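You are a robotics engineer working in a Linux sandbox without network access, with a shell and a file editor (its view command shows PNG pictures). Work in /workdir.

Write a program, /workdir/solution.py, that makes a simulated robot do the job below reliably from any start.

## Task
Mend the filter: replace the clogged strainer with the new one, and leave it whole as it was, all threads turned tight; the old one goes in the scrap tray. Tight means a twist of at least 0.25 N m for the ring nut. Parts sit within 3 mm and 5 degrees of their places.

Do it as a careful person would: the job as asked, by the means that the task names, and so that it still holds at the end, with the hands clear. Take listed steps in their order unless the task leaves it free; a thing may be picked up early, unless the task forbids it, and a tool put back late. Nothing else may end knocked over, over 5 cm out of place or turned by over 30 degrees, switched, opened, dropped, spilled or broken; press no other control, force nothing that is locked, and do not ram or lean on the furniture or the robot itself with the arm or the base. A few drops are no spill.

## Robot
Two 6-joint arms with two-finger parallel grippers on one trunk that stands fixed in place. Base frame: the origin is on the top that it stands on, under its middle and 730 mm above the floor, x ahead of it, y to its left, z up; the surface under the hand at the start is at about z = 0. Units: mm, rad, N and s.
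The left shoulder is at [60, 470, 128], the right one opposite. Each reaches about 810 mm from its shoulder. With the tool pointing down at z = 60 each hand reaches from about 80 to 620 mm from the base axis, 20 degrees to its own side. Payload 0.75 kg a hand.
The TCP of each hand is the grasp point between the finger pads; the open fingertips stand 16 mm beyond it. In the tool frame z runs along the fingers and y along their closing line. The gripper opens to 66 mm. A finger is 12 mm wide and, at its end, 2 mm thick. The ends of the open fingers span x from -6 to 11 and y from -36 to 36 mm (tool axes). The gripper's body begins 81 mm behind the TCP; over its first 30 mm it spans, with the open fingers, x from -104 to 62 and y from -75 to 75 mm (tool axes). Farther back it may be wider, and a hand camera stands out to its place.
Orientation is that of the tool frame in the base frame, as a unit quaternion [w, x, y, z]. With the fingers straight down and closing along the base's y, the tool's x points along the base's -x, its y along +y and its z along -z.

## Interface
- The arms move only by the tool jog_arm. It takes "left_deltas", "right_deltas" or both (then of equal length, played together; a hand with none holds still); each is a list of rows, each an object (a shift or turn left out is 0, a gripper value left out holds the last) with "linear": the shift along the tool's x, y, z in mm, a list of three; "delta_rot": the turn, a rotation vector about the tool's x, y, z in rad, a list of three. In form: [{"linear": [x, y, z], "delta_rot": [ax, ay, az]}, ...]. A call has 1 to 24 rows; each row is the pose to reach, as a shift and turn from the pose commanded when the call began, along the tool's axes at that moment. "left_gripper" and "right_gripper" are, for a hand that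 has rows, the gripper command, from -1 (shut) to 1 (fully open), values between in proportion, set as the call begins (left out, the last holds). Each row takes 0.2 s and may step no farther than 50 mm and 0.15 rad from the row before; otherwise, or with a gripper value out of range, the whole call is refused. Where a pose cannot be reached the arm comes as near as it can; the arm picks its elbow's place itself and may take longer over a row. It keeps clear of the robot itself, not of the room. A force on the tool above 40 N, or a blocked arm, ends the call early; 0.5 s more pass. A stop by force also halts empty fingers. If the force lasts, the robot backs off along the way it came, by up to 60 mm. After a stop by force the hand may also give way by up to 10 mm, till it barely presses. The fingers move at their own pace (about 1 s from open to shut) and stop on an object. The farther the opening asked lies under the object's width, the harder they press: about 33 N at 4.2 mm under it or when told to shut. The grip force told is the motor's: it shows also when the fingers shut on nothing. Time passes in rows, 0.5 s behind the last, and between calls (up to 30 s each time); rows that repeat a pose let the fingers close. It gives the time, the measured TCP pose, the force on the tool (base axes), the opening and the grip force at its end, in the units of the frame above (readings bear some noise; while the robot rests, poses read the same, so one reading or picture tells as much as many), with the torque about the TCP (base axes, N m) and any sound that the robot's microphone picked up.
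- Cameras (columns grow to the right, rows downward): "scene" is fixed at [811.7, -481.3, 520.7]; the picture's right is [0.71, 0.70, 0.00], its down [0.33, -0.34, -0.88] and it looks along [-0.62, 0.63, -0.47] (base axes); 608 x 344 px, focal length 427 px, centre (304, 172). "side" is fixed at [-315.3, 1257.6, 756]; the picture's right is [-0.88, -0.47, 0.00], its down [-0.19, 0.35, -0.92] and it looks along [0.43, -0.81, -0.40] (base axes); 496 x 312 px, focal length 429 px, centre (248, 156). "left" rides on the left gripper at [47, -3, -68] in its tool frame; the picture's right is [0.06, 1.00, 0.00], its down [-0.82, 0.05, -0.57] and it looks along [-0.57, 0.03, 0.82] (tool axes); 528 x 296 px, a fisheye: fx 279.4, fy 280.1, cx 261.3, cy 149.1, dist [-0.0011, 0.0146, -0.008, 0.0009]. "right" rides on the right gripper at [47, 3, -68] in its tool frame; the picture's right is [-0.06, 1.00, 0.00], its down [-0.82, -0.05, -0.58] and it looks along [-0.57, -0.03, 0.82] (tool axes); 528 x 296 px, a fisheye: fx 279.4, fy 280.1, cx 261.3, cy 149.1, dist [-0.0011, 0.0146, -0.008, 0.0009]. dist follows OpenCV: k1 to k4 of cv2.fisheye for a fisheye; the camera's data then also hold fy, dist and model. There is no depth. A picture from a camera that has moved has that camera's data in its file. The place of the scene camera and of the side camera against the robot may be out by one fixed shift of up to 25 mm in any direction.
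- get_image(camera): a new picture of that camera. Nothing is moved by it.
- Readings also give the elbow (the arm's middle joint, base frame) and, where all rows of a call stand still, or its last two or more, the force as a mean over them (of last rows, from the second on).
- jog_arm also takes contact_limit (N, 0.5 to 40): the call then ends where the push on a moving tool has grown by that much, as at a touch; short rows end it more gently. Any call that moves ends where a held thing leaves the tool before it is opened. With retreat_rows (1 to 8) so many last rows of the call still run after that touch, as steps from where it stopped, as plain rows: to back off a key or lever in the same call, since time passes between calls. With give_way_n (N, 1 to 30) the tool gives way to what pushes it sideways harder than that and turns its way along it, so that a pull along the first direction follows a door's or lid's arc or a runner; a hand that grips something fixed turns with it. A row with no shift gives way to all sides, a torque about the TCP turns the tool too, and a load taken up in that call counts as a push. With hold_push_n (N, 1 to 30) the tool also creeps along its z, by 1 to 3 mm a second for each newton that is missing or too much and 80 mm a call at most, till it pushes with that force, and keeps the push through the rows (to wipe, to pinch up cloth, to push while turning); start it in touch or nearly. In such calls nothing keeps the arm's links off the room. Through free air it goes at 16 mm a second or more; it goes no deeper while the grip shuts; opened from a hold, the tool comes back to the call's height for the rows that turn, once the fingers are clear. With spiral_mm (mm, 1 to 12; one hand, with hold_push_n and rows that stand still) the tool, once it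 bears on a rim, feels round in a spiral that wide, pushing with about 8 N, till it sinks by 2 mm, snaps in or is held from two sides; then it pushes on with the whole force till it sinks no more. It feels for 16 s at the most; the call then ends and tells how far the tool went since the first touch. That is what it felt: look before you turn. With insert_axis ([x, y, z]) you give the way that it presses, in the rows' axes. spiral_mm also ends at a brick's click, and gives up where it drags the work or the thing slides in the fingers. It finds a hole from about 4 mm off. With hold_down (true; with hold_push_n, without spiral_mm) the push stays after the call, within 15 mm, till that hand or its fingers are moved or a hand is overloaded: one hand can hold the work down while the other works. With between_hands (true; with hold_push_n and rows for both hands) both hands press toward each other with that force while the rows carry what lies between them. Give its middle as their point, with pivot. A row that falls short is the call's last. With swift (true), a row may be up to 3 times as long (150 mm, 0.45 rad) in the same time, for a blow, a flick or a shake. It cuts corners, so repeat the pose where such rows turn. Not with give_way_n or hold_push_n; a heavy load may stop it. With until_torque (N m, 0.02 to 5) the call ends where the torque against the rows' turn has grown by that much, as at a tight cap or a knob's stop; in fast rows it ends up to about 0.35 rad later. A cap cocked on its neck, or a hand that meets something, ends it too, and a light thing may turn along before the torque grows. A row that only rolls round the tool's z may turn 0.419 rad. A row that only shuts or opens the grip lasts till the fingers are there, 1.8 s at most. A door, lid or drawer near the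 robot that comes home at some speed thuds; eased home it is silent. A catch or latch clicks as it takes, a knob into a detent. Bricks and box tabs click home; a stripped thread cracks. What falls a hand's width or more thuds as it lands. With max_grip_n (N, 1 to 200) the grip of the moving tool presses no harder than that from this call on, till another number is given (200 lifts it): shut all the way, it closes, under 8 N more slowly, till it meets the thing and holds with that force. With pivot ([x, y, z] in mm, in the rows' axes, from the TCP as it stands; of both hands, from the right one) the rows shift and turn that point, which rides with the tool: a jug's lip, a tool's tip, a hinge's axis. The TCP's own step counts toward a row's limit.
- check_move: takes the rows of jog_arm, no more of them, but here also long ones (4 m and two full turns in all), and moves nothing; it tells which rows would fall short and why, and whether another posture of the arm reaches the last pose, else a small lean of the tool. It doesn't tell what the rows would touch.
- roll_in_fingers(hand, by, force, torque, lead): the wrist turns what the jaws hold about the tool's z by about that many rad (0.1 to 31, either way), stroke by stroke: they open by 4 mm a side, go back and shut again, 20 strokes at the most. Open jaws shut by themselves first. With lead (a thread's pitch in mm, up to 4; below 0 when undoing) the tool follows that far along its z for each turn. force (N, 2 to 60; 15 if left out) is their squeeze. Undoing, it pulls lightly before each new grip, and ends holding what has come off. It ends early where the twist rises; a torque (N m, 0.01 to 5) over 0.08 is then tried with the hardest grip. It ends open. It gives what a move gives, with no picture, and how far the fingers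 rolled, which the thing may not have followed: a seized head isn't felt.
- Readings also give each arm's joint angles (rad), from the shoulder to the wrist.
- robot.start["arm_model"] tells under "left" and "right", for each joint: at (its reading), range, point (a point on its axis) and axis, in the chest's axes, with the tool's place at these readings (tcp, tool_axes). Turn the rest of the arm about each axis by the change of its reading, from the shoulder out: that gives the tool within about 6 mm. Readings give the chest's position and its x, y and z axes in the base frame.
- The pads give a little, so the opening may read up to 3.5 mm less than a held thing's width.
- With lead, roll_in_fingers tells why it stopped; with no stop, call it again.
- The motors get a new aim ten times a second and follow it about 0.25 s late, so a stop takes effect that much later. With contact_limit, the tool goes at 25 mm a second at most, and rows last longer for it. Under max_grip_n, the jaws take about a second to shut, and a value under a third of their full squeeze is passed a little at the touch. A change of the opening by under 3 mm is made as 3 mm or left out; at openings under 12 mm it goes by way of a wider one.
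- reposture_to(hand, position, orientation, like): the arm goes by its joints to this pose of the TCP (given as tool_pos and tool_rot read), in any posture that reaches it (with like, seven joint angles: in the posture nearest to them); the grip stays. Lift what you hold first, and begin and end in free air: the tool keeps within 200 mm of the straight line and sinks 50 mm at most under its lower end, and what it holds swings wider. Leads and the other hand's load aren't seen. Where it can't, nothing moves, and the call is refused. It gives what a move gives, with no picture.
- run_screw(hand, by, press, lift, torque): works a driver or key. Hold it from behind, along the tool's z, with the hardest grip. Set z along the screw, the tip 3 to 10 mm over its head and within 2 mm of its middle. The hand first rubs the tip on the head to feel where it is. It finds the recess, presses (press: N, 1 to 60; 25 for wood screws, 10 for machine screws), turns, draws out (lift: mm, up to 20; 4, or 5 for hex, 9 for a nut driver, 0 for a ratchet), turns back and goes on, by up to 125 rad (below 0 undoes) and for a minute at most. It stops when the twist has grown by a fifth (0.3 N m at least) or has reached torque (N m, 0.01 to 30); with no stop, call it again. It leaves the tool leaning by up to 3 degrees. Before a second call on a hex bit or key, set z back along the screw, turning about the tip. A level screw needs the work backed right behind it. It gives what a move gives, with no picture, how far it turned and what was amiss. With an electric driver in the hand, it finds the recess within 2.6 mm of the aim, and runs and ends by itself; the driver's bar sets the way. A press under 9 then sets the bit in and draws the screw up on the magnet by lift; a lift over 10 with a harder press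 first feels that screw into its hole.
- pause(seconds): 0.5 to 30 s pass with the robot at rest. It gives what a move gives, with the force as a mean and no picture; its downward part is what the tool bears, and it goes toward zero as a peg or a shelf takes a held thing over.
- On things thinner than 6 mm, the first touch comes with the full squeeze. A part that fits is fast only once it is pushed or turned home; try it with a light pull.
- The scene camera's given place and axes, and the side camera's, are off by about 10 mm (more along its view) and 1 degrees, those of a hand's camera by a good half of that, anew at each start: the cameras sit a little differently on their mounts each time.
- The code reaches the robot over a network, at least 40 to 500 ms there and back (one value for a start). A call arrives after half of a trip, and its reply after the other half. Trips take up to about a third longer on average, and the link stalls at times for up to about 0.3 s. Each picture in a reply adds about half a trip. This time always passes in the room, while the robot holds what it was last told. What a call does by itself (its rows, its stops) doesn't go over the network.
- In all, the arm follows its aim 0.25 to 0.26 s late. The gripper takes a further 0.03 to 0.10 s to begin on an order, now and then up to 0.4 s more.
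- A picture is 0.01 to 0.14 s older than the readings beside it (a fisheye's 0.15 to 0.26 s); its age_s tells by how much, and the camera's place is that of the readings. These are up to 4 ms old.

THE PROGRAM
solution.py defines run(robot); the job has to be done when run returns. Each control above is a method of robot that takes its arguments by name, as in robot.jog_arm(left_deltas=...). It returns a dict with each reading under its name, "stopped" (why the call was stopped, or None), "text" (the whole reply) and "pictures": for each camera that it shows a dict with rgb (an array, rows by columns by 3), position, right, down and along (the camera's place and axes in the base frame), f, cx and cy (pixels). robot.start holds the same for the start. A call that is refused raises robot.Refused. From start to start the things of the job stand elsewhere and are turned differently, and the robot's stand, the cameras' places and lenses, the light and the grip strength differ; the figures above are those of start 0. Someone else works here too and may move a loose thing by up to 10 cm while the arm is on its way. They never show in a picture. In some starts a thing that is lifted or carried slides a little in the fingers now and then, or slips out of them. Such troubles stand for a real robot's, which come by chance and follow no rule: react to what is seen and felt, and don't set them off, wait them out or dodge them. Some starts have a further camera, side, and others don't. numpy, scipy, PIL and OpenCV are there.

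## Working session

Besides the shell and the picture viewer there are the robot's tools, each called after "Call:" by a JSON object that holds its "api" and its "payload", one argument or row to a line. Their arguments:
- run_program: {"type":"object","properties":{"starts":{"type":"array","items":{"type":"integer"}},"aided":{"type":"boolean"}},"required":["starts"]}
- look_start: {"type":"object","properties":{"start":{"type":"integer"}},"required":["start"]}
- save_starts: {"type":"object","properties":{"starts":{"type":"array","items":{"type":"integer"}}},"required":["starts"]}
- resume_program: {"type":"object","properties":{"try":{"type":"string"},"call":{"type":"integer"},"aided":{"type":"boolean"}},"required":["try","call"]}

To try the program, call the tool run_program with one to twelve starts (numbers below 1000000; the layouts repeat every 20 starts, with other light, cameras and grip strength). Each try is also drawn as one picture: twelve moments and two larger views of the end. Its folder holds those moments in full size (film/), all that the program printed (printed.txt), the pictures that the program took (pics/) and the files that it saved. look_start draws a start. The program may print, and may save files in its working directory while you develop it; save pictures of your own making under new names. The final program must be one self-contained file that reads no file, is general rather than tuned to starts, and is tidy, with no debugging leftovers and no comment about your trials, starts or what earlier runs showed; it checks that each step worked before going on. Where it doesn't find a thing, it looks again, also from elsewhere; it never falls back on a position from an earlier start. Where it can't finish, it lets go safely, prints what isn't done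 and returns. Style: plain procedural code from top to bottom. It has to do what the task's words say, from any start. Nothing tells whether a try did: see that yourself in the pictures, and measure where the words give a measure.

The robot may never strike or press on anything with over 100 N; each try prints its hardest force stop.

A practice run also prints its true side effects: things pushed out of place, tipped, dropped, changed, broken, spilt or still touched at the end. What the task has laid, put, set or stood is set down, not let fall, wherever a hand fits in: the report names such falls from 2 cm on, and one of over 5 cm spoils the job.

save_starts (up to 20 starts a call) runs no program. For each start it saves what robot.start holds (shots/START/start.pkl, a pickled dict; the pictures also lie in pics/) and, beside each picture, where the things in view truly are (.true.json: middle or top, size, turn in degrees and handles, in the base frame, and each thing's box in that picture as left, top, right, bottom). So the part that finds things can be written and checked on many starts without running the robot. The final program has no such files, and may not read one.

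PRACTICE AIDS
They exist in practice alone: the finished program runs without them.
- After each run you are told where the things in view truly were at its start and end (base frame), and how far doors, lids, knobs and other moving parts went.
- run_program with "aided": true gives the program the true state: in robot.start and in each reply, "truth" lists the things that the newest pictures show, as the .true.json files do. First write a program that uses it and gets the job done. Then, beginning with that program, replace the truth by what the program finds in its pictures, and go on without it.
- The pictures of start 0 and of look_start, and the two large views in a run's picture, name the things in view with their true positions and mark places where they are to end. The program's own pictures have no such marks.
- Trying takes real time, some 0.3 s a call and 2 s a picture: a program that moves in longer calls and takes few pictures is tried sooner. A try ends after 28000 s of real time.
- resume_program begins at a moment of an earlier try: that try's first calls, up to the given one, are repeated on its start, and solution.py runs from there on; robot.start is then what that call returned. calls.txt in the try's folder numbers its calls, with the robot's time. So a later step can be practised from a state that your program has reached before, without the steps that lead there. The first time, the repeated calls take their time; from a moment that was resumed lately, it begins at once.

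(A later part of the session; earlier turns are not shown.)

```bash
cd /workdir; ls /tmp/bash_jobs.1000/f27be3c8d821; cat /tmp/bash_jobs.1000/f27be3c8d821/rc 2>/dev/null; ps aux | grep python | head; tail -n 40 o1.txt; tail -n 40 o2.txt; wc -l src/*.py; cat build.sh
```

```text
pid
stderr
stdout
waiter
agent     4410  0.0  0.0   4320  2664 ?        S    21:26   0:00 grep python
/workdir/core.py:507: RuntimeWarning: invalid value encountered in arccos
  upper = np.arccos((UPPER_ARM ** 2 + span ** 2 - FOREARM ** 2) / (2 * UPPER_ARM * span))
/workdir/core.py:508: RuntimeWarning: invalid value encountered in arccos
  fore = np.arccos((FOREARM ** 2 + span ** 2 - UPPER_ARM ** 2) / (2 * FOREARM * span))
numpy/linalg/_linalg.py:2431: RuntimeWarning: invalid value encountered in det
  r = _umath_linalg.det(a, signature=signature)
new 1 {1: 14, 2: 4, 'none0': 2} 4.2s each
bowl 1 {1: 19, 2: 1} 4.3s each
cap 1 {1: 19, 2: 1} 0.3s each
Traceback (most recent call last):
  File "/workdir/t23.py", line 15, in <module>
    r=choose_grip(arms,job,body,aim)
  File "/workdir/core.py", line 965, in choose_grip
    if roomy_spin(arm, job, body, hold, pose) and any(roomy_spin(arm, job, body, hold, p) for p in places):
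                                                  ~~~^^^^^^^^^^^^^^^^^^^^^^^^^^^^^^^^^^^^^^^^^^^^^^^^^^^^^
  File "/workdir/core.py", line 965, in <genexpr>
    if roomy_spin(arm, job, body, hold, pose) and any(roomy_spin(arm, job, body, hold, p) for p in places):
                                                      ~~~~~~~~~~^^^^^^^^^^^^^^^^^^^^^^^^^
  File "/workdir/core.py", line 924, in roomy_spin
    if (all(reachable(arm, p, .4) for p in poses) and clearance(dict(arm, held={}), poses, floors) > 1.5
        ~~~^^^^^^^^^^^^^^^^^^^^^^^^^^^^^^^^^^^^^^
  File "/workdir/core.py", line 924, in <genexpr>
    if (all(reachable(arm, p, .4) for p in poses) and clearance(dict(arm, held={}), poses, floors) > 1.5
            ~~~~~~~~~^^^^^^^^^^^^
  File "/workdir/core.py", line 566, in reachable
    return within_limits(joints_for(arm, pose), bend)
                         ~~~~~~~~~~^^^^^^^^^^^
  File "/workdir/core.py", line 550, in joints_for
    return backward(arm['name'], chain(inverse(base_pose(arm, calibration)), pose)) - calibration[JOINTS]
           ~~~~~~~~^^^^^^^^^^^^^^^^^^^^^^^^^^^^^^^^^^^^^^^^^^^^^^^^^^^^^^^^^^^^^^^^
  File "/workdir/core.py", line 510, in backward
    return np.r_[waist, slope - upper, upper + fore, Rotation.from_matrix(hand).as_euler('ZYZ')]
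                                                     ~~~~~~~~~~~~~~~~~~~~^^^^^^
  File "scipy/spatial/transform/_rotation.pyx", line 1159, in scipy.spatial.transform._rotation.Rotation.from_matrix
numpy.linalg.LinAlgError: SVD did not converge
  129 src/a_geom.py
  103 src/b_model.py
  248 src/c_vision.py
  254 src/d_arm.py
  125 src/dev.py
  128 src/e_find.py
  282 src/f_carry.py
  113 src/g_nut.py
   40 src/h_run.py
 1422 total
#!/bin/bash
cd /workdir
if [ -n "$1" ]; then cat src/[a-z]_*.py src/dev.py "$1" > solution.py; else cat src/[a-z]_*.py > solution.py; fi
cat src/[a-z]_*.py > core.py
python3 -m py_compile solution.py
```

```bash
cd /workdir; cat src/a_geom.py src/b_model.py
```

```text
"""Replace the clogged strainer of the water filter.

All work is planned in the job frame: its origin is on the table under the filter's axis, x points to the
leaflet, y along the pipe.  The arms' readings are off by millimetres and degrees, so each arm is calibrated
on the way by matching a model of the job to the pictures of its hand camera.  Units: mm, rad, N, s.
"""
import cv2
import numpy as np
from scipy.ndimage import map_coordinates
from scipy.spatial import ConvexHull
from scipy.spatial.transform import Rotation


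class Trouble(Exception):
    """A step did not work."""


class Dropped(Trouble):
    """A held part has left the fingers."""


# ---------------------------------------------------------------- poses: pairs of position and rotation

UP = np.array([0., 0., 1.])
LEVEL = np.eye(3)


def turn(vector):
    return Rotation.from_rotvec(vector).as_matrix()


def turn_y(a):
    return np.array([[np.cos(a), 0, np.sin(a)], [0, 1, 0], [-np.sin(a), 0, np.cos(a)]])


def turn_z(a):
    return np.array([[np.cos(a), -np.sin(a), 0], [np.sin(a), np.cos(a), 0], [0, 0, 1]])


def rotvec(rot):
    return Rotation.from_matrix(rot).as_rotvec()


def norm(v):
    return np.linalg.norm(v, axis=-1)


def unit(v):
    return v / (norm(v)[..., None] + 1e-12)


def chain(a, b):
    return a[0] + a[1] @ b[0], a[1] @ b[1]


def inverse(a):
    return -a[1].T @ a[0], a[1].T


def nudged(pose, twist):
    return pose[0] + twist[:3], turn(twist[3:]) @ pose[1]


def difference(a, b):
    """The twist that nudges pose b to pose a."""
    return np.r_[a[0] - b[0], rotvec(a[1] @ b[1].T)]


def upright(x, y, z):
    return np.array([x, y, z], float), LEVEL


def raised(pose, dz):
    return pose[0] + dz * UP, pose[1]


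def backed(pose, distance):
    """A tool pose drawn back along its fingers."""
    return pose[0] - distance * pose[1][:, 2], pose[1]


def hand_rot(heading, lean=0.):
    """Fingers down and leaning towards the heading, closing level; the camera is on the side behind."""
    return turn_z(heading) @ turn_y(np.pi - lean)


# ---------------------------------------------------------------- convex solids

def solid(corners, stuff):
    corners = np.asarray(corners, float)
    hull = ConvexHull(corners)
    faces = hull.equations
    edges = [(tri[k - 1], tri[k - 2], i, j)
             for i, (tri, near) in enumerate(zip(hull.simplices, hull.neighbors))
             for k, j in enumerate(near) if j > i and faces[i, :3] @ faces[j, :3] < .99999]
    return dict(corners=corners, faces=faces, edges=np.array(edges), stuff=stuff,
                planes=np.unique(faces.round(5), axis=0))


def box(xs, ys, zs):
    return np.array([(x, y, z) for x in xs for y in ys for z in zs], float)


def drum(*profile, sides=40):
    """Corners of a body of revolution about z, from its (radius, height) pairs."""
    a = np.arange(sides) * 2 * np.pi / sides
    return np.concatenate([np.c_[r * np.cos(a), r * np.sin(a), np.full(sides, z)] for r, z in profile])


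def placed(solids, pose, body):
    def moved(planes):
        normals = planes[:, :3] @ pose[1].T
        return np.c_[normals, planes[:, 3] - normals @ pose[0]]
    return [dict(s, corners=s['corners'] @ pose[1].T + pose[0], faces=moved(s['faces']),
                 planes=moved(s['planes']), body=body) for s in solids]


def first_hit(origin, directions, solids):
    """For each ray, the index of the nearest solid that it meets (-1 for none) and the distance."""
    depth, index = np.full(len(directions), np.inf), np.full(len(directions), -1)
    for i, s in enumerate(solids):
        slope = directions @ s['planes'][:, :3].T
        t = -(s['planes'][:, :3] @ origin + s['planes'][:, 3]) / np.where(abs(slope) < 1e-12, 1e-12, slope)
        near = np.where(slope < 0, t, -np.inf).max(1)
        hit = (near < np.where(slope >= 0, t, np.inf).min(1)) & (near > 0) & (near < depth)
        depth[hit], index[hit] = near[hit], i
    return index, depth


# ---------------------------------------------------------------- the things of the job

BOARD_Z = 12.
SIDES = (-1, 1)
RIM = drum((11.8, 0), (15, 0), (11.8, 6.2), (15, 6.2), sides=48).reshape(4, 48, 3)  # is cut into convex wedges
SHAPES = {
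    'board': [solid(box((-1500, 1500), (-1500, 1500), (-20, 0)), 'table'),
              solid(box((-200, 160), (-310, 310), (0, BOARD_Z)), 'board')]
    + [solid(box((x * 45.9, x * 57.4), (y * 46.2, y * 75.4), (BOARD_Z, 19)), 'chock') for x in SIDES for y in SIDES]
    + [solid(box((-14.7, 14.7), (y * 81.25, y * 92.45), (BOARD_Z, 19)), 'chock') for y in SIDES],
    'leaflet': [solid([(x, y, z) for y in (-230, 230) for x, z in ((155, 0), (365, 0), (365, 270), (290, 270))], 'paper')],
    'head': [solid(box((-45.1, 45.1), (-80.1, 80.1), (BOARD_Z, 19.2)), 'plate'),
             solid(drum((11.9, -52), (11.9, 52), sides=24)[:, [0, 2, 1]] + 35.9 * UP, 'brass'),
             solid(drum((22, 19.2), (22, 52)), 'brass'), solid(drum((24.5, 52), (24.5, 66), (23.5, 67)), 'brass'),
             solid(drum((17, 67), (17, 71), (15, 73)), 'seal'), solid(drum((11, 73), (11, 82), (8, 85)), 'brass')]
    + [solid(drum((17.06, y * 50.9), (17.06, y * 65.9), sides=6)[:, [0, 2, 1]] + 35.9 * UP, 'brass') for y in SIDES]
    + [solid(box((-16.4, 16.4), (y * 32.6, y * 43.7), (19.2, 49.9)), 'steel') for y in SIDES],
    'tray': [solid(box((-60, 60), (-50, 50), (0, 4)), 'tray')]
    + [solid(box((side * 56, side * 60), (-50, 50), (4, 28)), 'tray') for side in SIDES]
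    + [solid(box((-56, 56), (side * 46, side * 50), (4, 28)), 'tray') for side in SIDES],
    'bowl': [solid(drum((28.5, 0), (29.1, 2), (29.1, 21)), 'nut'), solid(drum((21.5, 21), (21.5, 90), (18, 94)), 'glass')],
    'cap': [solid(drum((8, 0), (11, 3), (11, 8.6)), 'cap'), solid(drum((15.9, 8.6), (16, 11.2)), 'cap'),
            solid(drum((7.7, 11.2), (7.7, 23.8)), 'cap')],
    'old': [solid(drum((14.8, 0), (14.8, 55)), 'dirt')],
    'new': [solid(drum((14.5, 6.2), (14.5, 48.8)), 'mesh'), solid(drum((11.8, 6.1), (11.8, 48.9)), 'bore')]
    + [solid(RIM.take(range(k, k + 4), 1, mode='wrap').reshape(-1, 3) + z * UP, 'rim')
       for k in range(0, 48, 3) for z in (0, 48.8)],
}
# The bowl is handled together with its ring nut and has the nut's pose.
NAMES = dict(bowl='bowl', cap='swirl cap', old='clogged strainer', new='new strainer', tray='scrap tray')
SEATS = dict(bowl=63.7, cap=120., old=73., new=73.)
NUT_TIGHT_Z, PITCH = 57., 2.
# The tilts at which each thing can come to rest, with the height of its foot's middle over the floor then.
STANDING = (0, 0)
RESTS = dict(bowl=[STANDING, (1.6, 29.3)], cap=[STANDING, (.82, 5.8), (2.15, 19.5), (np.pi, 23.8)],
             old=[STANDING, (np.pi / 2, 15)], new=[STANDING, (np.pi / 2, 15)], tray=[STANDING])

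# Brightness, redness and yellowness of each stuff in a picture scaled to the board's colour, and their spread.
COLOURS = dict(table=(1.3, .26, .22), board=(1, 0, 0), plate=(.53, .04, -.03), chock=(.78, .31, .18),
               brass=(.66, .27, .37), steel=(.75, .05, -.03), nut=(.3, .04, 0), tray=(.55, .78, .04),
               seal=(.35, .03, -.02), cap=(.7, -.2, -.4), dirt=(.5, .3, .2), mesh=(1.05, .1, .02),
               rim=(1.3, .11, .02), bore=(.3, .04, .02), tint=(.68, -.07, -.04))
COLOUR_SPREAD = np.array([.22, .05, .09])

# Points of each loose thing that show one stuff from anywhere above.
MARKS = dict(bowl=dict(nut=drum((25.5, 17), (25, 6), sides=8), tint=drum((8, 45), (8, 60), (8, 75), sides=5)),
             cap=dict(cap=drum((13, 10), (5, 20), sides=8)),
             old=dict(dirt=drum((11, 6), (11, 20), (11, 35), (11, 49), sides=4)),
             new=dict(rim=drum((13.2, 55), sides=12), bore=drum((5, 55), sides=6), mesh=drum((9, 8), (9, 20), (9, 32), sides=4)),
             tray=dict(tray=box((-55, -20, 20, 55), (-45, 0, 45), (4, 24))))

# One finger in the tool frame, from its pad outwards: the edges that its camera sees, and what it hides.
FINGER_EDGES = np.array([[(9.07, -.05, 16), (-.86, -.05, 16)], [(15.69, 16.71, -18), (9.07, 1.53, 16)],
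                         [(-.86, -.05, 16), (-23.39, 6.25, -45)]])
FINGER = [[(10, -.6, 16.6), (-1.5, -.6, 16.6), (10, 2.5, 16.6), (20, 1, -27), (20, 24, -27), (-32, 7, -65),
           (-32, 30, -65), (18, 7, -65), (18, 30, -65)], box((9, 30), (3, 27), (-56, -31))]
FINGERS = {side: [solid(np.array(part) * (1, side, 1), 'finger') for part in FINGER] for side in SIDES}
MOUNTS = {'left': (np.array([46.96, -2.81, -68.14]), turn([-.4898, -.4611, 1.4592])),
          'right': (np.array([46.81, 2.87, -69.12]), turn([-.4683, -.4981, 1.5749]))}

# The whole filter's colours at some points; strainer and cap are seen through the bowl.
LANDMARKS = ([((0, 0, z), (.6, -.08, -.22)) for z in (131, 136, 141)] + [((0, 0, z), (.42, .14, .11)) for z in (98, 108)]
             + [((x * 16, y * 16, 70), COLOURS['nut']) for x in SIDES for y in SIDES]
             + [((x * 6, y * 58, 38), COLOURS['brass']) for x in SIDES for y in SIDES]
             + [((x * 36, y * d, 19), COLOURS['plate']) for x in SIDES for y in SIDES for d in (25, 70)]
             + [((x * a, y * b, BOARD_Z), COLOURS['board']) for x in SIDES for y in SIDES
                for a, b in ((65, 20), (70, 70), (35, 100))])


def finger_solids(tool, width):
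    return [s for side in SIDES
            for s in placed(FINGERS[side], chain(tool, upright(0, side * width / 2, 0)), 'fingers')]


def scene_solids(poses):
    return [s for body, pose in poses.items() for s in placed(SHAPES[body], pose, body)]


def hand_points(width):
    """Points all over the fingers, the camera and the underside of the gripper's body, in the tool frame."""
    finger = np.concatenate([np.linspace(a, b, 8) for a, b in (
        ((10, 0, 16), (20, 2, -40)), ((10, 3, 16), (24, 30, -40)), ((-2, 0, 16), (-32, 7, -65)),
        ((-2, 3, 16), (-32, 34, -65)))]) + (0, width / 2, 0)
    return np.r_[finger, finger * (1, -1, 1), box((35, 55, 75), (-25, -8, 8, 25), (-55,)),
                 box(np.linspace(-104, 62, 12), np.linspace(-75, 75, 11), (-81,)),
                 box((-104, 62), np.linspace(-75, 75, 11), (-115,))]


def gap(points, solids):
    """About the least distance from the points to the solids."""
    return min((points @ s['planes'][:, :3].T + s['planes'][:, 3]).max(1).min() for s in solids)


def on_floor(places, solids):
    """The points at these x and y on the table, or on the board, plate or tray that covers it there."""
    points = np.c_[places[:, :2], np.zeros(len(places))]
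    for s in solids:
        top = s['corners'][:, 2].max()
        over = ((points * (1, 1, 0) + (top - 1) * UP) @ s['planes'][:, :3].T + s['planes'][:, 3]).max(1) < 0
        points[over & (points[:, 2] < top) & (top < 20), 2] = top
    return points
```

```bash
cd /workdir; cat src/f_carry.py
```

```text
# ---------------------------------------------------------------- taking and setting down

PINCH = np.array([2., 0, 10])   # the point between the pads that goes on a part's axis
PARTS = ('bowl', 'cap', 'old', 'new')                # from the filter's top down
LIFTS = dict(bowl=97, cap=28, old=40, new=40)        # how far each must rise to come clear
OPENINGS = dict(bowl=OPEN, cap=50, old=54, new=54)
LEANS = np.radians(np.r_[10:55:5, 5:-55:-5])
SWINGS = [0] + [side * swing for swing in (.3, .6, .9, 1.3, 1.8, 2.3, 2.7) for side in (1, -1)]


def pinch_on(body, pose):
    """The height on a part at which it is gripped, and its width there.  An overturned cap is taken by its disc."""
    return dict(bowl=(47, 43), cap=(21, 16) if pose[1][2, 2] > 0 else (10, 32), old=(38, 30), new=(38, 30))[body]


def hanging(body, pose):
    """The pose of a part that is held but not yet lifted: the ring nut sinks onto the bowl's flange."""
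    sunk = 0 if body != 'bowl' else SEATS['bowl'] - NUT_TIGHT_Z if on_filter(pose) else 10 if standing(pose) else 3
    return chain(pose, upright(0, 0, -sunk))


def hold_at(height, lean):
    """The pose in the tool frame of a part that is gripped at this height and this lean to its axis."""
    rot = hand_rot(0, lean).T
    return PINCH - rot[:, 2] * height, rot


def grasp_pose(body, pose, hold):
    """The tool pose at which a part so held rests at this pose."""
    return chain(hanging(body, pose), inverse(hold))


def centred(hold):
    """The nearest hold that two pads allow."""
    return hold[0] * (1, 0, 1), turn_y(np.arctan2(hold[1][0, 2], hold[1][2, 2]))


def spins(arm, pose):
    """A round part's pose, turned about its own axis in the ways that keep the fingers closing level."""
    foot, axis = pose[0], pose[1][:, 2]
    if abs(axis[2]) > .93:
        return [(foot, turn_z(heading_to(arm, foot) + swing) @ turn_y(np.pi * (axis[2] < 0))) for swing in SWINGS]
    rot = turn_z(np.arctan2(axis[1], axis[0])) @ turn_y(tilt_of(pose))
    return [(foot, rot), (foot, rot @ turn_z(np.pi))]


def viewpoint(pose, distance):
    """A tool pose drawn back so that what was between the fingers stays in view."""
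    return chain(pose, upright(.3 * distance, 0, -distance))


def roomy_spin(arm, job, body, hold, pose):
    """The first spin of a part's pose at which the arm can come, hold it, and go; None if there is none."""
    lift = LIFTS[body]
    floors = scene_solids(dict(board=job['board']))
    solids = scene_solids({name: other for name, other in without(job, body).items()
                           if name != 'board' and not (on_filter(pose) and on_filter(other))})
    for room in (15, 6, 2):
        for spin in spins(arm, pose):
            grasp = grasp_pose(body, spin, hold)
            poses = [grasp, raised(grasp, lift), backed(grasp, lift), viewpoint(grasp, lift + 20)]
            if (all(reachable(arm, p, .4) for p in poses) and clearance(dict(arm, held={}), poses, floors) > 1.5
                    and clearance(dict(arm, held={}), poses, solids, OPENINGS[body]) > room):
                return spin
    return None


def places_for(arms, job, body, aim):
    """The poses, best first, for a part with this aim: 'filter', 'tray', or a way to rest on the board.
    A lying part is laid near a shoulder and pointing away from it, where the wrist can turn it up farthest."""
    if aim == 'filter':
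        return [upright(0, 0, SEATS[body])]
    if aim == 'tray':
        return [upright(*job['tray'][0][:2], BOARD_Z + 4)]
    solids = scene_solids(without(without(job, body), 'board'))
    feet = grid_of(np.arange(-140, 101, 40.), np.arange(-240, 241, 40.), [BOARD_Z])
    rooms = np.array([gap(foot[None] + 5 * UP, solids) for foot in feet])
    if aim == STANDING:
        shoulder = shoulder_of(by_distance(arms, np.zeros(2))[0])
        worth = np.minimum(rooms, 80) - .05 * norm(feet) - .04 * norm(feet - shoulder)
        return [(feet[k], LEVEL) for k in np.argsort(-worth) if rooms[k] > 45]
    tilt, height = aim
    ways = np.array([(foot - shoulder_of(by_distance(arms, foot)[0])) * (1, 1, 0) for foot in feet])
    return [(feet[k] + height * UP - 30 * unit(ways[k]), turn_z(np.arctan2(ways[k, 1], ways[k, 0])) @ turn_y(tilt))
            for k in np.argsort(norm(ways)) if rooms[k] > 60 and norm(ways[k]) < 345]


def arrived(job, body, aim):
    foot, rot = job[body]
    if aim == 'filter':
        return norm(foot - SEATS[body] * UP) < 3 and rot[2, 2] > .997
    return (abs(chain(inverse(job['tray']), (foot + 27 * rot[:, 2], rot))[0] - 25 * UP) < (48, 38, 12)).all()


def choose_grip(arms, job, body, aim):
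    """The arm and the hold with the least lean that can take a part to its aim; None if there are none."""
    pose, places = job[body], places_for(arms, job, body, aim)
    ends = [pose[0]] + [foot for foot, _ in places[:1]]
    tilts = [0] if standing(pose) else [side * tilt_of(pose) for side in SIDES]
    for lean in LEANS[:6] if aim in ('filter', 'tray') else LEANS:
        for arm in sorted(arms.values(), key=lambda a: max(norm((shoulder_of(a) - end)[:2]) for end in ends)):
            for hold in (hold_at(pinch_on(body, pose)[0], lean + tilt) for tilt in tilts):
                if roomy_spin(arm, job, body, hold, pose) and any(roomy_spin(arm, job, body, hold, p) for p in places):
                    return arm, hold
    return None


def creep(arm, line, distance, push):
    """Move up or down the plumb line of a pose in short steps, to this distance above the pose, or until the
    command leads the hand by push mm (by less at the pose itself).  Returns the height reached above the pose."""
    height, lead = tool_pose(arm)[0][2] - line[0][2], 0.
    way = np.sign(distance - height)
    while way * (distance - height) > 1 and lead < (4.4 if way < 0 and height < 2.5 else push):
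        step = 3. if height < 22 or lead else 6.
        follow(arm, [joints_for(arm, raised(line, height + way * step))], free=False, still=0)
        before, height = height, tool_pose(arm)[0][2] - line[0][2]
        lead = lead + step - way * (height - before) if way * (height - before) < step / 2 else 0.
    return height


def release(arm, opening):
    """Take the push off, then open the fingers."""
    send(arm, [arm['q'] + arm['sag']])
    arm['held'] = {}
    set_fingers(arm, opening)


def check_hold(arm, job, body):
    """Look how a part lies in the fingers: it can slide along the pads and swing about their closing line."""
    view = look(arm, job)
    tool = tool_pose(arm)
    axes = np.kron(np.eye(2), tool[1])
    doubt = axes @ spread((3, .4, 3), (.005, .05, .005), PINCH - arm['held'][body][0]) @ axes.T
    guesses = [raised(chain(tool, arm['held'][body]), -slid) for slid in (0, 5, 11, 18)]
    pose = match_body(view, body, guesses, lambda _: doubt, scene_solids(job) + finger_solids(tool, arm['width']))
    note('hold', body, guesses[0], pose)
    if pose is not None:
        arm['held'][body] = centred(chain(inverse(tool), pose))
    return view


def approach(arm, job, body, hold):
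    """Bring the open fingers round a part, looking at it on the way.  False if it is not where it was."""
    lift, seen = LIFTS[body], False
    for distance in (lift + 20, .7 * lift):
        spin = roomy_spin(arm, job, body, hold, job[body])
        if spin is None:
            return False
        travel(arm, job, viewpoint(grasp_pose(body, spin, hold), distance), opening=OPENINGS[body])
        seen = spot(arm, job, body, look(arm, job)) or seen and on_filter(job[body])
        if not seen and not on_filter(job[body]):
            return False
    if not seen:
        return False
    spin = max(spins(arm, job[body]), key=lambda other: np.trace(other[1] @ spin[1].T))
    grasp, before = grasp_pose(body, spin, hold), job[body][0]
    move(arm, backed(grasp, 6))
    settle(arm, grasp[0])
    spot(arm, job, body, look(arm, job))
    settle(arm, grasp[0] + job[body][0] - before, 1.)
    return True


def pick(arm, job, body, hold):
    """Grip a part and lift it clear.  False if it is not where it was, or the fingers missed it."""
    width, lift = pinch_on(body, job[body])[1], LIFTS[body]
    if not approach(arm, job, body, hold):
        return False
    if abs(set_fingers(arm, 0) - width + 1.4) > 3.5:
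        release(arm, OPENINGS[body])
        move(arm, backed(tool_pose(arm), lift))
        return False
    pose, line = job.pop(body), tool_pose(arm)
    arm['held'] = {body: centred(chain(inverse(line), hanging(body, pose)))}
    clear = lift - 8 if on_filter(pose) else 12
    if creep(arm, line, clear, 30) < clear - 2:
        creep(arm, line, 0, 5)
        release(arm, OPENINGS[body])
        job[body] = pose
        raise Trouble(f'the {NAMES[body]} does not come off')
    move(arm, raised(line, lift))
    check_hold(arm, job, body)
    slid = hanging(body, pose)[0][2] - chain(line, arm['held'][body])[0][2]
    if slid > 3:
        move(arm, raised(line, lift + slid))
    return True


def lower(arm, job, body, spin):
    """Bring the held part down to a pose and let go, if it bears there.  If it meets something, lift it again."""
    lift = LIFTS[body]
    goal = grasp_pose(body, spin, arm['held'][body])
    clear, within = (lift - 8, .6) if on_filter(spin) else (12, 3.)
    move(arm, raised(goal, clear + 4))
    settle(arm, goal[0] + (goal[1] - tool_pose(arm)[1]) @ arm['held'][body][0] + clear * UP, within, 3.)
    height = creep(arm, goal, -10, 10)
    note('put', body, height)
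    if height > (3 if on_filter(spin) else 8):
        creep(arm, goal, clear, 30)
        return False
    release(arm, OPENINGS[body])
    job[body] = spin
    move(arm, backed(goal, lift))
    move(arm, viewpoint(goal, lift + 20))
    return True


def put(arms, arm, job, body, aim):
    """Stand the held part at its aim or, if that fails three times, on the board."""
    for aim in (aim, aim, aim, STANDING, STANDING):
        places = places_for(arms, job, body, aim)
        spin = next(filter(None, (roomy_spin(arm, job, body, arm['held'][body], p) for p in places)), None)
        if spin is None:
            continue
        travel(arm, job, raised(grasp_pose(body, spin, arm['held'][body]), LIFTS[body]))
        view = check_hold(arm, job, body)
        if aim == 'tray' and not spot(arm, job, 'tray', view):
            find(arms, job, 'tray', job['tray'][0])
        elif lower(arm, job, body, spin):
            return
    raise Trouble(f'the {NAMES[body]} could not be set down')


def recover(arms, arm, job, body):
    """After a part has slipped out, find it again, and also what it may have hit."""
    below = on_floor(chain(tool_pose(arm), arm['held'].pop(body))[0][None], scene_solids(job))[0]
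    if reachable(arm, raised(tool_pose(arm), 40)):
        move(arm, raised(tool_pose(arm), 40))
    find(arms, job, body, below)
    foot, rot = job[body]
    if body == 'new' and not standing(job[body]) and norm(foot + 55 * rot[:, 2] - below) < norm(foot - below):
        job[body] = chain(job[body], (55 * UP, turn_y(np.pi)))  # its ends look alike; it fell away from its foot
    for other in stack(job)[:1] + [name for name in PARTS if not on_filter(job[name])]:
        if other != body and norm((job[other][0] - below)[:2]) < 80:
            find(arms, job, other, job[other][0])


def carry(arms, job, body, aim):
    """One try at taking a part to its aim.  Afterwards the job's poses tell where it is seen to be."""
    for aim in [aim] + [way for way in RESTS[body] if way[0] < tilt_of(job[body]) + .4]:
        choice = choose_grip(arms, job, body, aim)
        if choice:
            break
    else:
        raise Trouble(f'no arm can take the {NAMES[body]} where it lies')
    arm, hold = choice
    bring_in(arms, arm, job)
    try:
        if pick(arm, job, body, hold):
            put(arms, arm, job, body, aim)
            if spot(arm, job, body, look(arm, job)):
                return
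        find(arms, job, body, job[body][0])
    except Dropped:
        recover(arms, arm, job, body)


def stack(job):
    """The parts on the filter, from the top down."""
    return [body for body in PARTS if on_filter(job[body])]


def next_carry(job):
    """The part to take next and its aim, or None if all are where they belong."""
    for body, aim in (('old', 'tray'), ('new', 'filter'), ('cap', 'filter'), ('bowl', 'filter')):
        if not arrived(job, body, aim):
            above = [other for other in stack(job) if PARTS.index(other) < PARTS.index(body)]
            if above and (aim == 'filter' or on_filter(job[body])):
                return above[0], STANDING
            return body, aim if standing(job[body]) else STANDING
    return None


def exchange(arms, job):
    """Take off bowl and cap, scrap the clogged strainer, and fit the new one, the cap and the bowl."""
    for _ in range(24):
        if next_carry(job) is None:
            return
        carry(arms, job, *next_carry(job))
    raise Trouble('the parts do not get where they belong')
```

```bash
kill -- -$(cat /tmp/bash_jobs.1000/f27be3c8d821/pid); cd /workdir; cat src/d_arm.py
```

```text
# ---------------------------------------------------------------- the arms

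SHOULDERS = {'left': np.array([60., 470., 128.]), 'right': np.array([60., -470., 128.])}
UPPER_ARM, FOREARM, HAND = 305.94, 300., 199.7
OPEN = 66.
STIFFNESS = np.array([43., 265., 227., 10.5, 37., 10.4])    # of the joints, N m / rad
FRICTION = np.array([.002, .007, .0045, .002, .002, .002])  # the least that a joint trails its command by

# The calibration of an arm: its joints' offsets, a nudge of its camera's mount, a nudge of its base.
JOINTS, MOUNT, BASE = slice(0, 6), slice(6, 12), slice(12, 18)
CALIBRATION_SPREAD = np.r_[.025, .015, .015, .06, .04, .06, [6.] * 3, [.009] * 3, 15, 15, 3, .007, .007, .03]
CALIBRATION_DRIFT = np.r_[[0.] * 12, [.2] * 3, [.0005] * 3]


def forward(name, q):
    waist = turn_z(q[0])
    fore = waist @ turn_y(q[1] + q[2])
    rot = fore @ turn_z(q[3]) @ turn_y(q[4]) @ turn_z(q[5])
    return SHOULDERS[name] + (waist @ turn_y(q[1]))[:, 2] * UPPER_ARM + fore[:, 2] * FOREARM + rot[:, 2] * HAND, rot


def backward(name, pose):
    """The joint angles for a tool pose; the elbow's is 0 where the arm is straight."""
    wrist = pose[0] - HAND * pose[1][:, 2] - SHOULDERS[name]
    span = min(norm(wrist), UPPER_ARM + FOREARM - 1e-3)
    waist, slope = np.arctan2(wrist[1], wrist[0]), np.arctan2(norm(wrist[:2]), wrist[2])
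    upper = np.arccos((UPPER_ARM ** 2 + span ** 2 - FOREARM ** 2) / (2 * UPPER_ARM * span))
    fore = np.arccos((FOREARM ** 2 + span ** 2 - UPPER_ARM ** 2) / (2 * FOREARM * span))
    hand = (turn_z(waist) @ turn_y(slope + fore)).T @ pose[1]
    return np.r_[waist, slope - upper, upper + fore, Rotation.from_matrix(hand).as_euler('ZYZ')]


def new_arm(robot, name):
    """The state of an arm.  sag is the part of a joint's lag behind its command that is not due to friction."""
    arm = dict(robot=robot, name=name, base=upright(0, 0, 0), calibration=np.zeros(18),
               covariance=np.diag(CALIBRATION_SPREAD ** 2), white=None, held={}, sag=np.zeros(6))
    read(arm, robot.start)
    arm['command'] = arm['q']
    return arm


def read(arm, reply):
    name = arm['name']
    rot = Rotation.from_quat(np.roll(reply[name + '_tool_rot'], -1)).as_matrix()
    arm.update(q=backward(name, (np.array(reply[name + '_tool_pos']), rot)), width=reply[name + '_width'],
               moment=np.array(reply[name + '_moment']))


def base_pose(arm, calibration):
    """The robot's base frame in the job frame."""
    return chain(nudged(upright(0, 0, 0), calibration[BASE]), arm['base'])


def tool_pose(arm, q=None, calibration=None):
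    """Where the tool truly is, in the job frame."""
    calibration = arm['calibration'] if calibration is None else calibration
    return chain(base_pose(arm, calibration), forward(arm['name'], (arm['q'] if q is None else q) + calibration[JOINTS]))


def mount_pose(arm, calibration):
    return nudged(MOUNTS[arm['name']], calibration[MOUNT])


def camera_pose(arm, calibration):
    return chain(tool_pose(arm, calibration=calibration), mount_pose(arm, calibration))


def joints_for(arm, pose):
    calibration = arm['calibration']
    return backward(arm['name'], chain(inverse(base_pose(arm, calibration)), pose)) - calibration[JOINTS]


def shoulder_of(arm):
    return chain(base_pose(arm, arm['calibration']), (SHOULDERS[arm['name']], LEVEL))[0]


def heading_to(arm, point):
    return np.arctan2(*(point - shoulder_of(arm))[1::-1])


def within_limits(q, bend):
    return bend < q[2] < 2.6 and abs(q[3]) < 1.2 and .3 < q[4] < 2.12 and abs(q[5]) < 2.98


def reachable(arm, pose, bend=.3):
    return within_limits(joints_for(arm, pose), bend)


def jacobian(arm):
    here = tool_pose(arm)
    return np.stack([difference(tool_pose(arm, arm['q'] + d), here) for d in np.eye(6) * 1e-6], 1) / 1e-6


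def pin_command(arm):
    """Rows are relative to the last command, which is not told; this gives the arm one that is known."""
    position, rot = forward(arm['name'], arm['command'])
    read(arm, arm['robot'].reposture_to(hand=arm['name'], position=position.tolist(),
                                        orientation=np.roll(Rotation.from_matrix(rot).as_quat(), 1).tolist()))


def send(arm, commands, opening=None, **options):
    """Run rows that are given as joint commands.  Returns why they were stopped, if they were."""
    name = arm['name']
    if opening is not None:
        options[name + '_gripper'] = float(np.clip(2 * opening / OPEN - 1, -1, 1))
    for first in range(0, len(commands), 24):
        origin, rows = inverse(forward(name, arm['command'])), commands[first:first + 24]
        steps = [chain(origin, forward(name, command)) for command in rows]
        options[name + '_deltas'] = [dict(linear=shift.tolist(), delta_rot=rotvec(rot).tolist()) for shift, rot in steps]
        reply = arm['robot'].jog_arm(**options)
        read(arm, reply)
        if reply['stopped']:
            arm['command'] = arm['q'] + arm['sag']
            pin_command(arm)
            return reply['stopped']
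        arm['command'] = rows[-1]
    return None


def follow(arm, path, free=True, still=1, **options):
    """Take the joints along a path.  A joint that turns round gets its command moved across its friction."""
    start, lag, ways = arm['q'], arm['command'] - arm['q'], np.zeros(6)
    anchor, commands = start.copy(), []
    for q in path:
        going = abs(q - anchor) > .0006
        ways[going], anchor[going] = np.sign(q - anchor)[going], q[going]
        least = arm['sag'] + ways * FRICTION
        lag = np.where(going & ((least - lag) * ways > 0), least, lag)
        commands.append(q + lag)
    stopped = send(arm, commands + commands[-1:] * still, **options)
    if arm['held'] and (arm['width'] < 8 or 'left the tool' in (stopped or '')):
        raise Dropped(f"a part has left the {arm['name']} hand")
    if stopped:
        raise Trouble(f"the {arm['name']} hand was stopped: {stopped}")
    if free:
        gain = np.where((arm['q'] - start) * ways > .003, [1, 1, 1, .4, .4, .4], 0)
        arm['sag'] = arm['sag'] + gain * (arm['command'] - arm['q'] - ways * FRICTION - arm['sag'])


def straight_path(arm, start, goal, pace=25.):
    """Joint angles from the given ones on the straight line to a pose, a row each, slow at both ends."""
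    here, end = tool_pose(arm, start), joints_for(arm, goal)
    turning = max(norm(rotvec(goal[1] @ here[1].T)), abs(end[5] - start[5]))
    rows = int(np.ceil(1.6 * max(norm(goal[0] - here[0]) / pace, turning / .12, .1)))
    shares = (1 - np.cos(np.pi * np.arange(1, rows + 1) / rows)) / 2
    return [joints_for(arm, (here[0] + s * (goal[0] - here[0]), tool_pose(arm, start + s * (end - start))[1]))
            for s in shares]


def move(arm, goal, **options):
    if not reachable(arm, goal, .2):
        raise Trouble(f"the {arm['name']} hand cannot reach {goal[0].round()}")
    follow(arm, straight_path(arm, arm['q'], goal), still=2, **options)


def clearance(arm, poses, solids, width=OPEN):
    """The least gap between the solids and the hand, with what it holds, at these poses."""
    points = np.concatenate([hand_points(width)] + [s['corners'][::3] for s in scene_solids(arm['held'])])
    return gap(np.concatenate([points @ rot.T + position for position, rot in poses]), solids)


def travel(arm, job, goal, **options):
    """Go to a pose, straight or over whatever is in the way."""
    here, solids = tool_pose(arm), scene_solids(job)
    width = max(arm['width'], options.get('opening', 0))
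    least = min(18., clearance(arm, [here, goal], solids, width) - 1)
    for height in range(0, 320, 20):
        stops = [raised(pose, height - pose[0][2]) for pose in (here, goal) if height > pose[0][2] + 5] + [goal]
        path = [arm['q']]
        for stop in stops:
            path += straight_path(arm, path[-1], stop)
            path.append(path[-1])
        if (all(within_limits(q, .15) for q in path[3:])
                and clearance(arm, [tool_pose(arm, q) for q in path], solids, width) > least):
            return follow(arm, path[1:], **options)
    raise Trouble(f"the {arm['name']} hand has no clear way to {goal[0].round()}")


def trim(arm, shift):
    """The joint changes for a small shift by waist, shoulder and elbow; the wrist's joints move in jumps."""
    return np.r_[np.linalg.solve(jacobian(arm)[:3, :3], shift), 0, 0, 0]


def settle(arm, position, within=.6, height_within=1.5):
    """Correct the last millimetres in free air."""
    stuck = np.zeros(6)
    for _ in range(10):
        miss = position - tool_pose(arm)[0]
        if norm(miss[:2]) < within and abs(miss[2]) < height_within:
            return
        change, before = trim(arm, miss), arm['q']
        change *= abs(change) > np.array([within / 1200, height_within / 900, within / 600, 1, 1, 1])
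        follow(arm, [before + change + .3 * FRICTION * (stuck * change > 0) * stuck], still=0)
        stuck = np.sign(change) * ((arm['q'] - before) * change < .3 * change ** 2)


def set_fingers(arm, opening, **options):
    send(arm, [arm['q'] + arm['sag']] * 5, opening, **options)
    return arm['width']


# ---------------------------------------------------------------- looking and calibrating

def update_calibration(arm, pose_of, match):
    """One step of a Kalman filter.  pose_of(calibration) predicts a pose; match(pose, covariance) finds it in
    a picture.  Returns the number and share of agreeing outline points."""
    calibration, covariance = arm['calibration'], arm['covariance']
    predicted = pose_of(calibration)
    slope = np.stack([difference(pose_of(calibration + d), predicted) for d in np.eye(18) * 1e-5], 1) / 1e-5
    doubt = slope @ covariance @ slope.T + spread([.1] * 3, [.001] * 3)
    pose, information, count, share = match(predicted, doubt)
    if count >= 40 and share > .55:
        gain = covariance @ slope.T @ np.linalg.inv(doubt)
        left = np.linalg.inv(np.linalg.inv(doubt) + information)
        arm['calibration'] = calibration + gain @ difference(pose, predicted)
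        arm['covariance'] = covariance - gain @ (doubt - left) @ gain.T
        return True
    return False


def snap(arm):
    picture = arm['robot'].get_image(camera=arm['name'])['pictures'][arm['name']]
    return dict(picture, camera=camera_pose(arm, arm['calibration']))


def calibrate_mount(arm, view):
    found = update_calibration(arm, lambda calibration: mount_pose(arm, calibration),
                               lambda pose, doubt: match_fingers(view, arm['width'], pose, doubt))
    view['camera'] = camera_pose(arm, arm['calibration'])
    return found


def hand_solids(arm, camera):
    """The fingers and what they hold, for a pose of the camera."""
    tool = chain(camera, inverse(mount_pose(arm, arm['calibration'])))
    held = {body: chain(tool, pose) for body, pose in arm['held'].items()}
    return finger_solids(tool, arm['width']) + scene_solids(held)


def look(arm, job, view=None):
    """Take a picture and correct the arm's calibration by it.  view['placed'] tells whether that worked."""
    view = view or snap(arm)
    world = scene_solids(job)
    white = board_colour(view, world + hand_solids(arm, view['camera']))
    arm['white'] = arm['white'] if white is None else white
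    view['planes'] = cv2.GaussianBlur(colour_planes(view['rgb'], arm['white']), (0, 0), .7)
    arm['covariance'] = arm['covariance'] + np.diag(CALIBRATION_DRIFT ** 2)
    view['placed'] = update_calibration(
        arm, lambda calibration: camera_pose(arm, calibration),
        lambda pose, doubt: match_camera(view, world, lambda camera: hand_solids(arm, camera), doubt))
    view['camera'] = camera_pose(arm, arm['calibration'])
    return view
```

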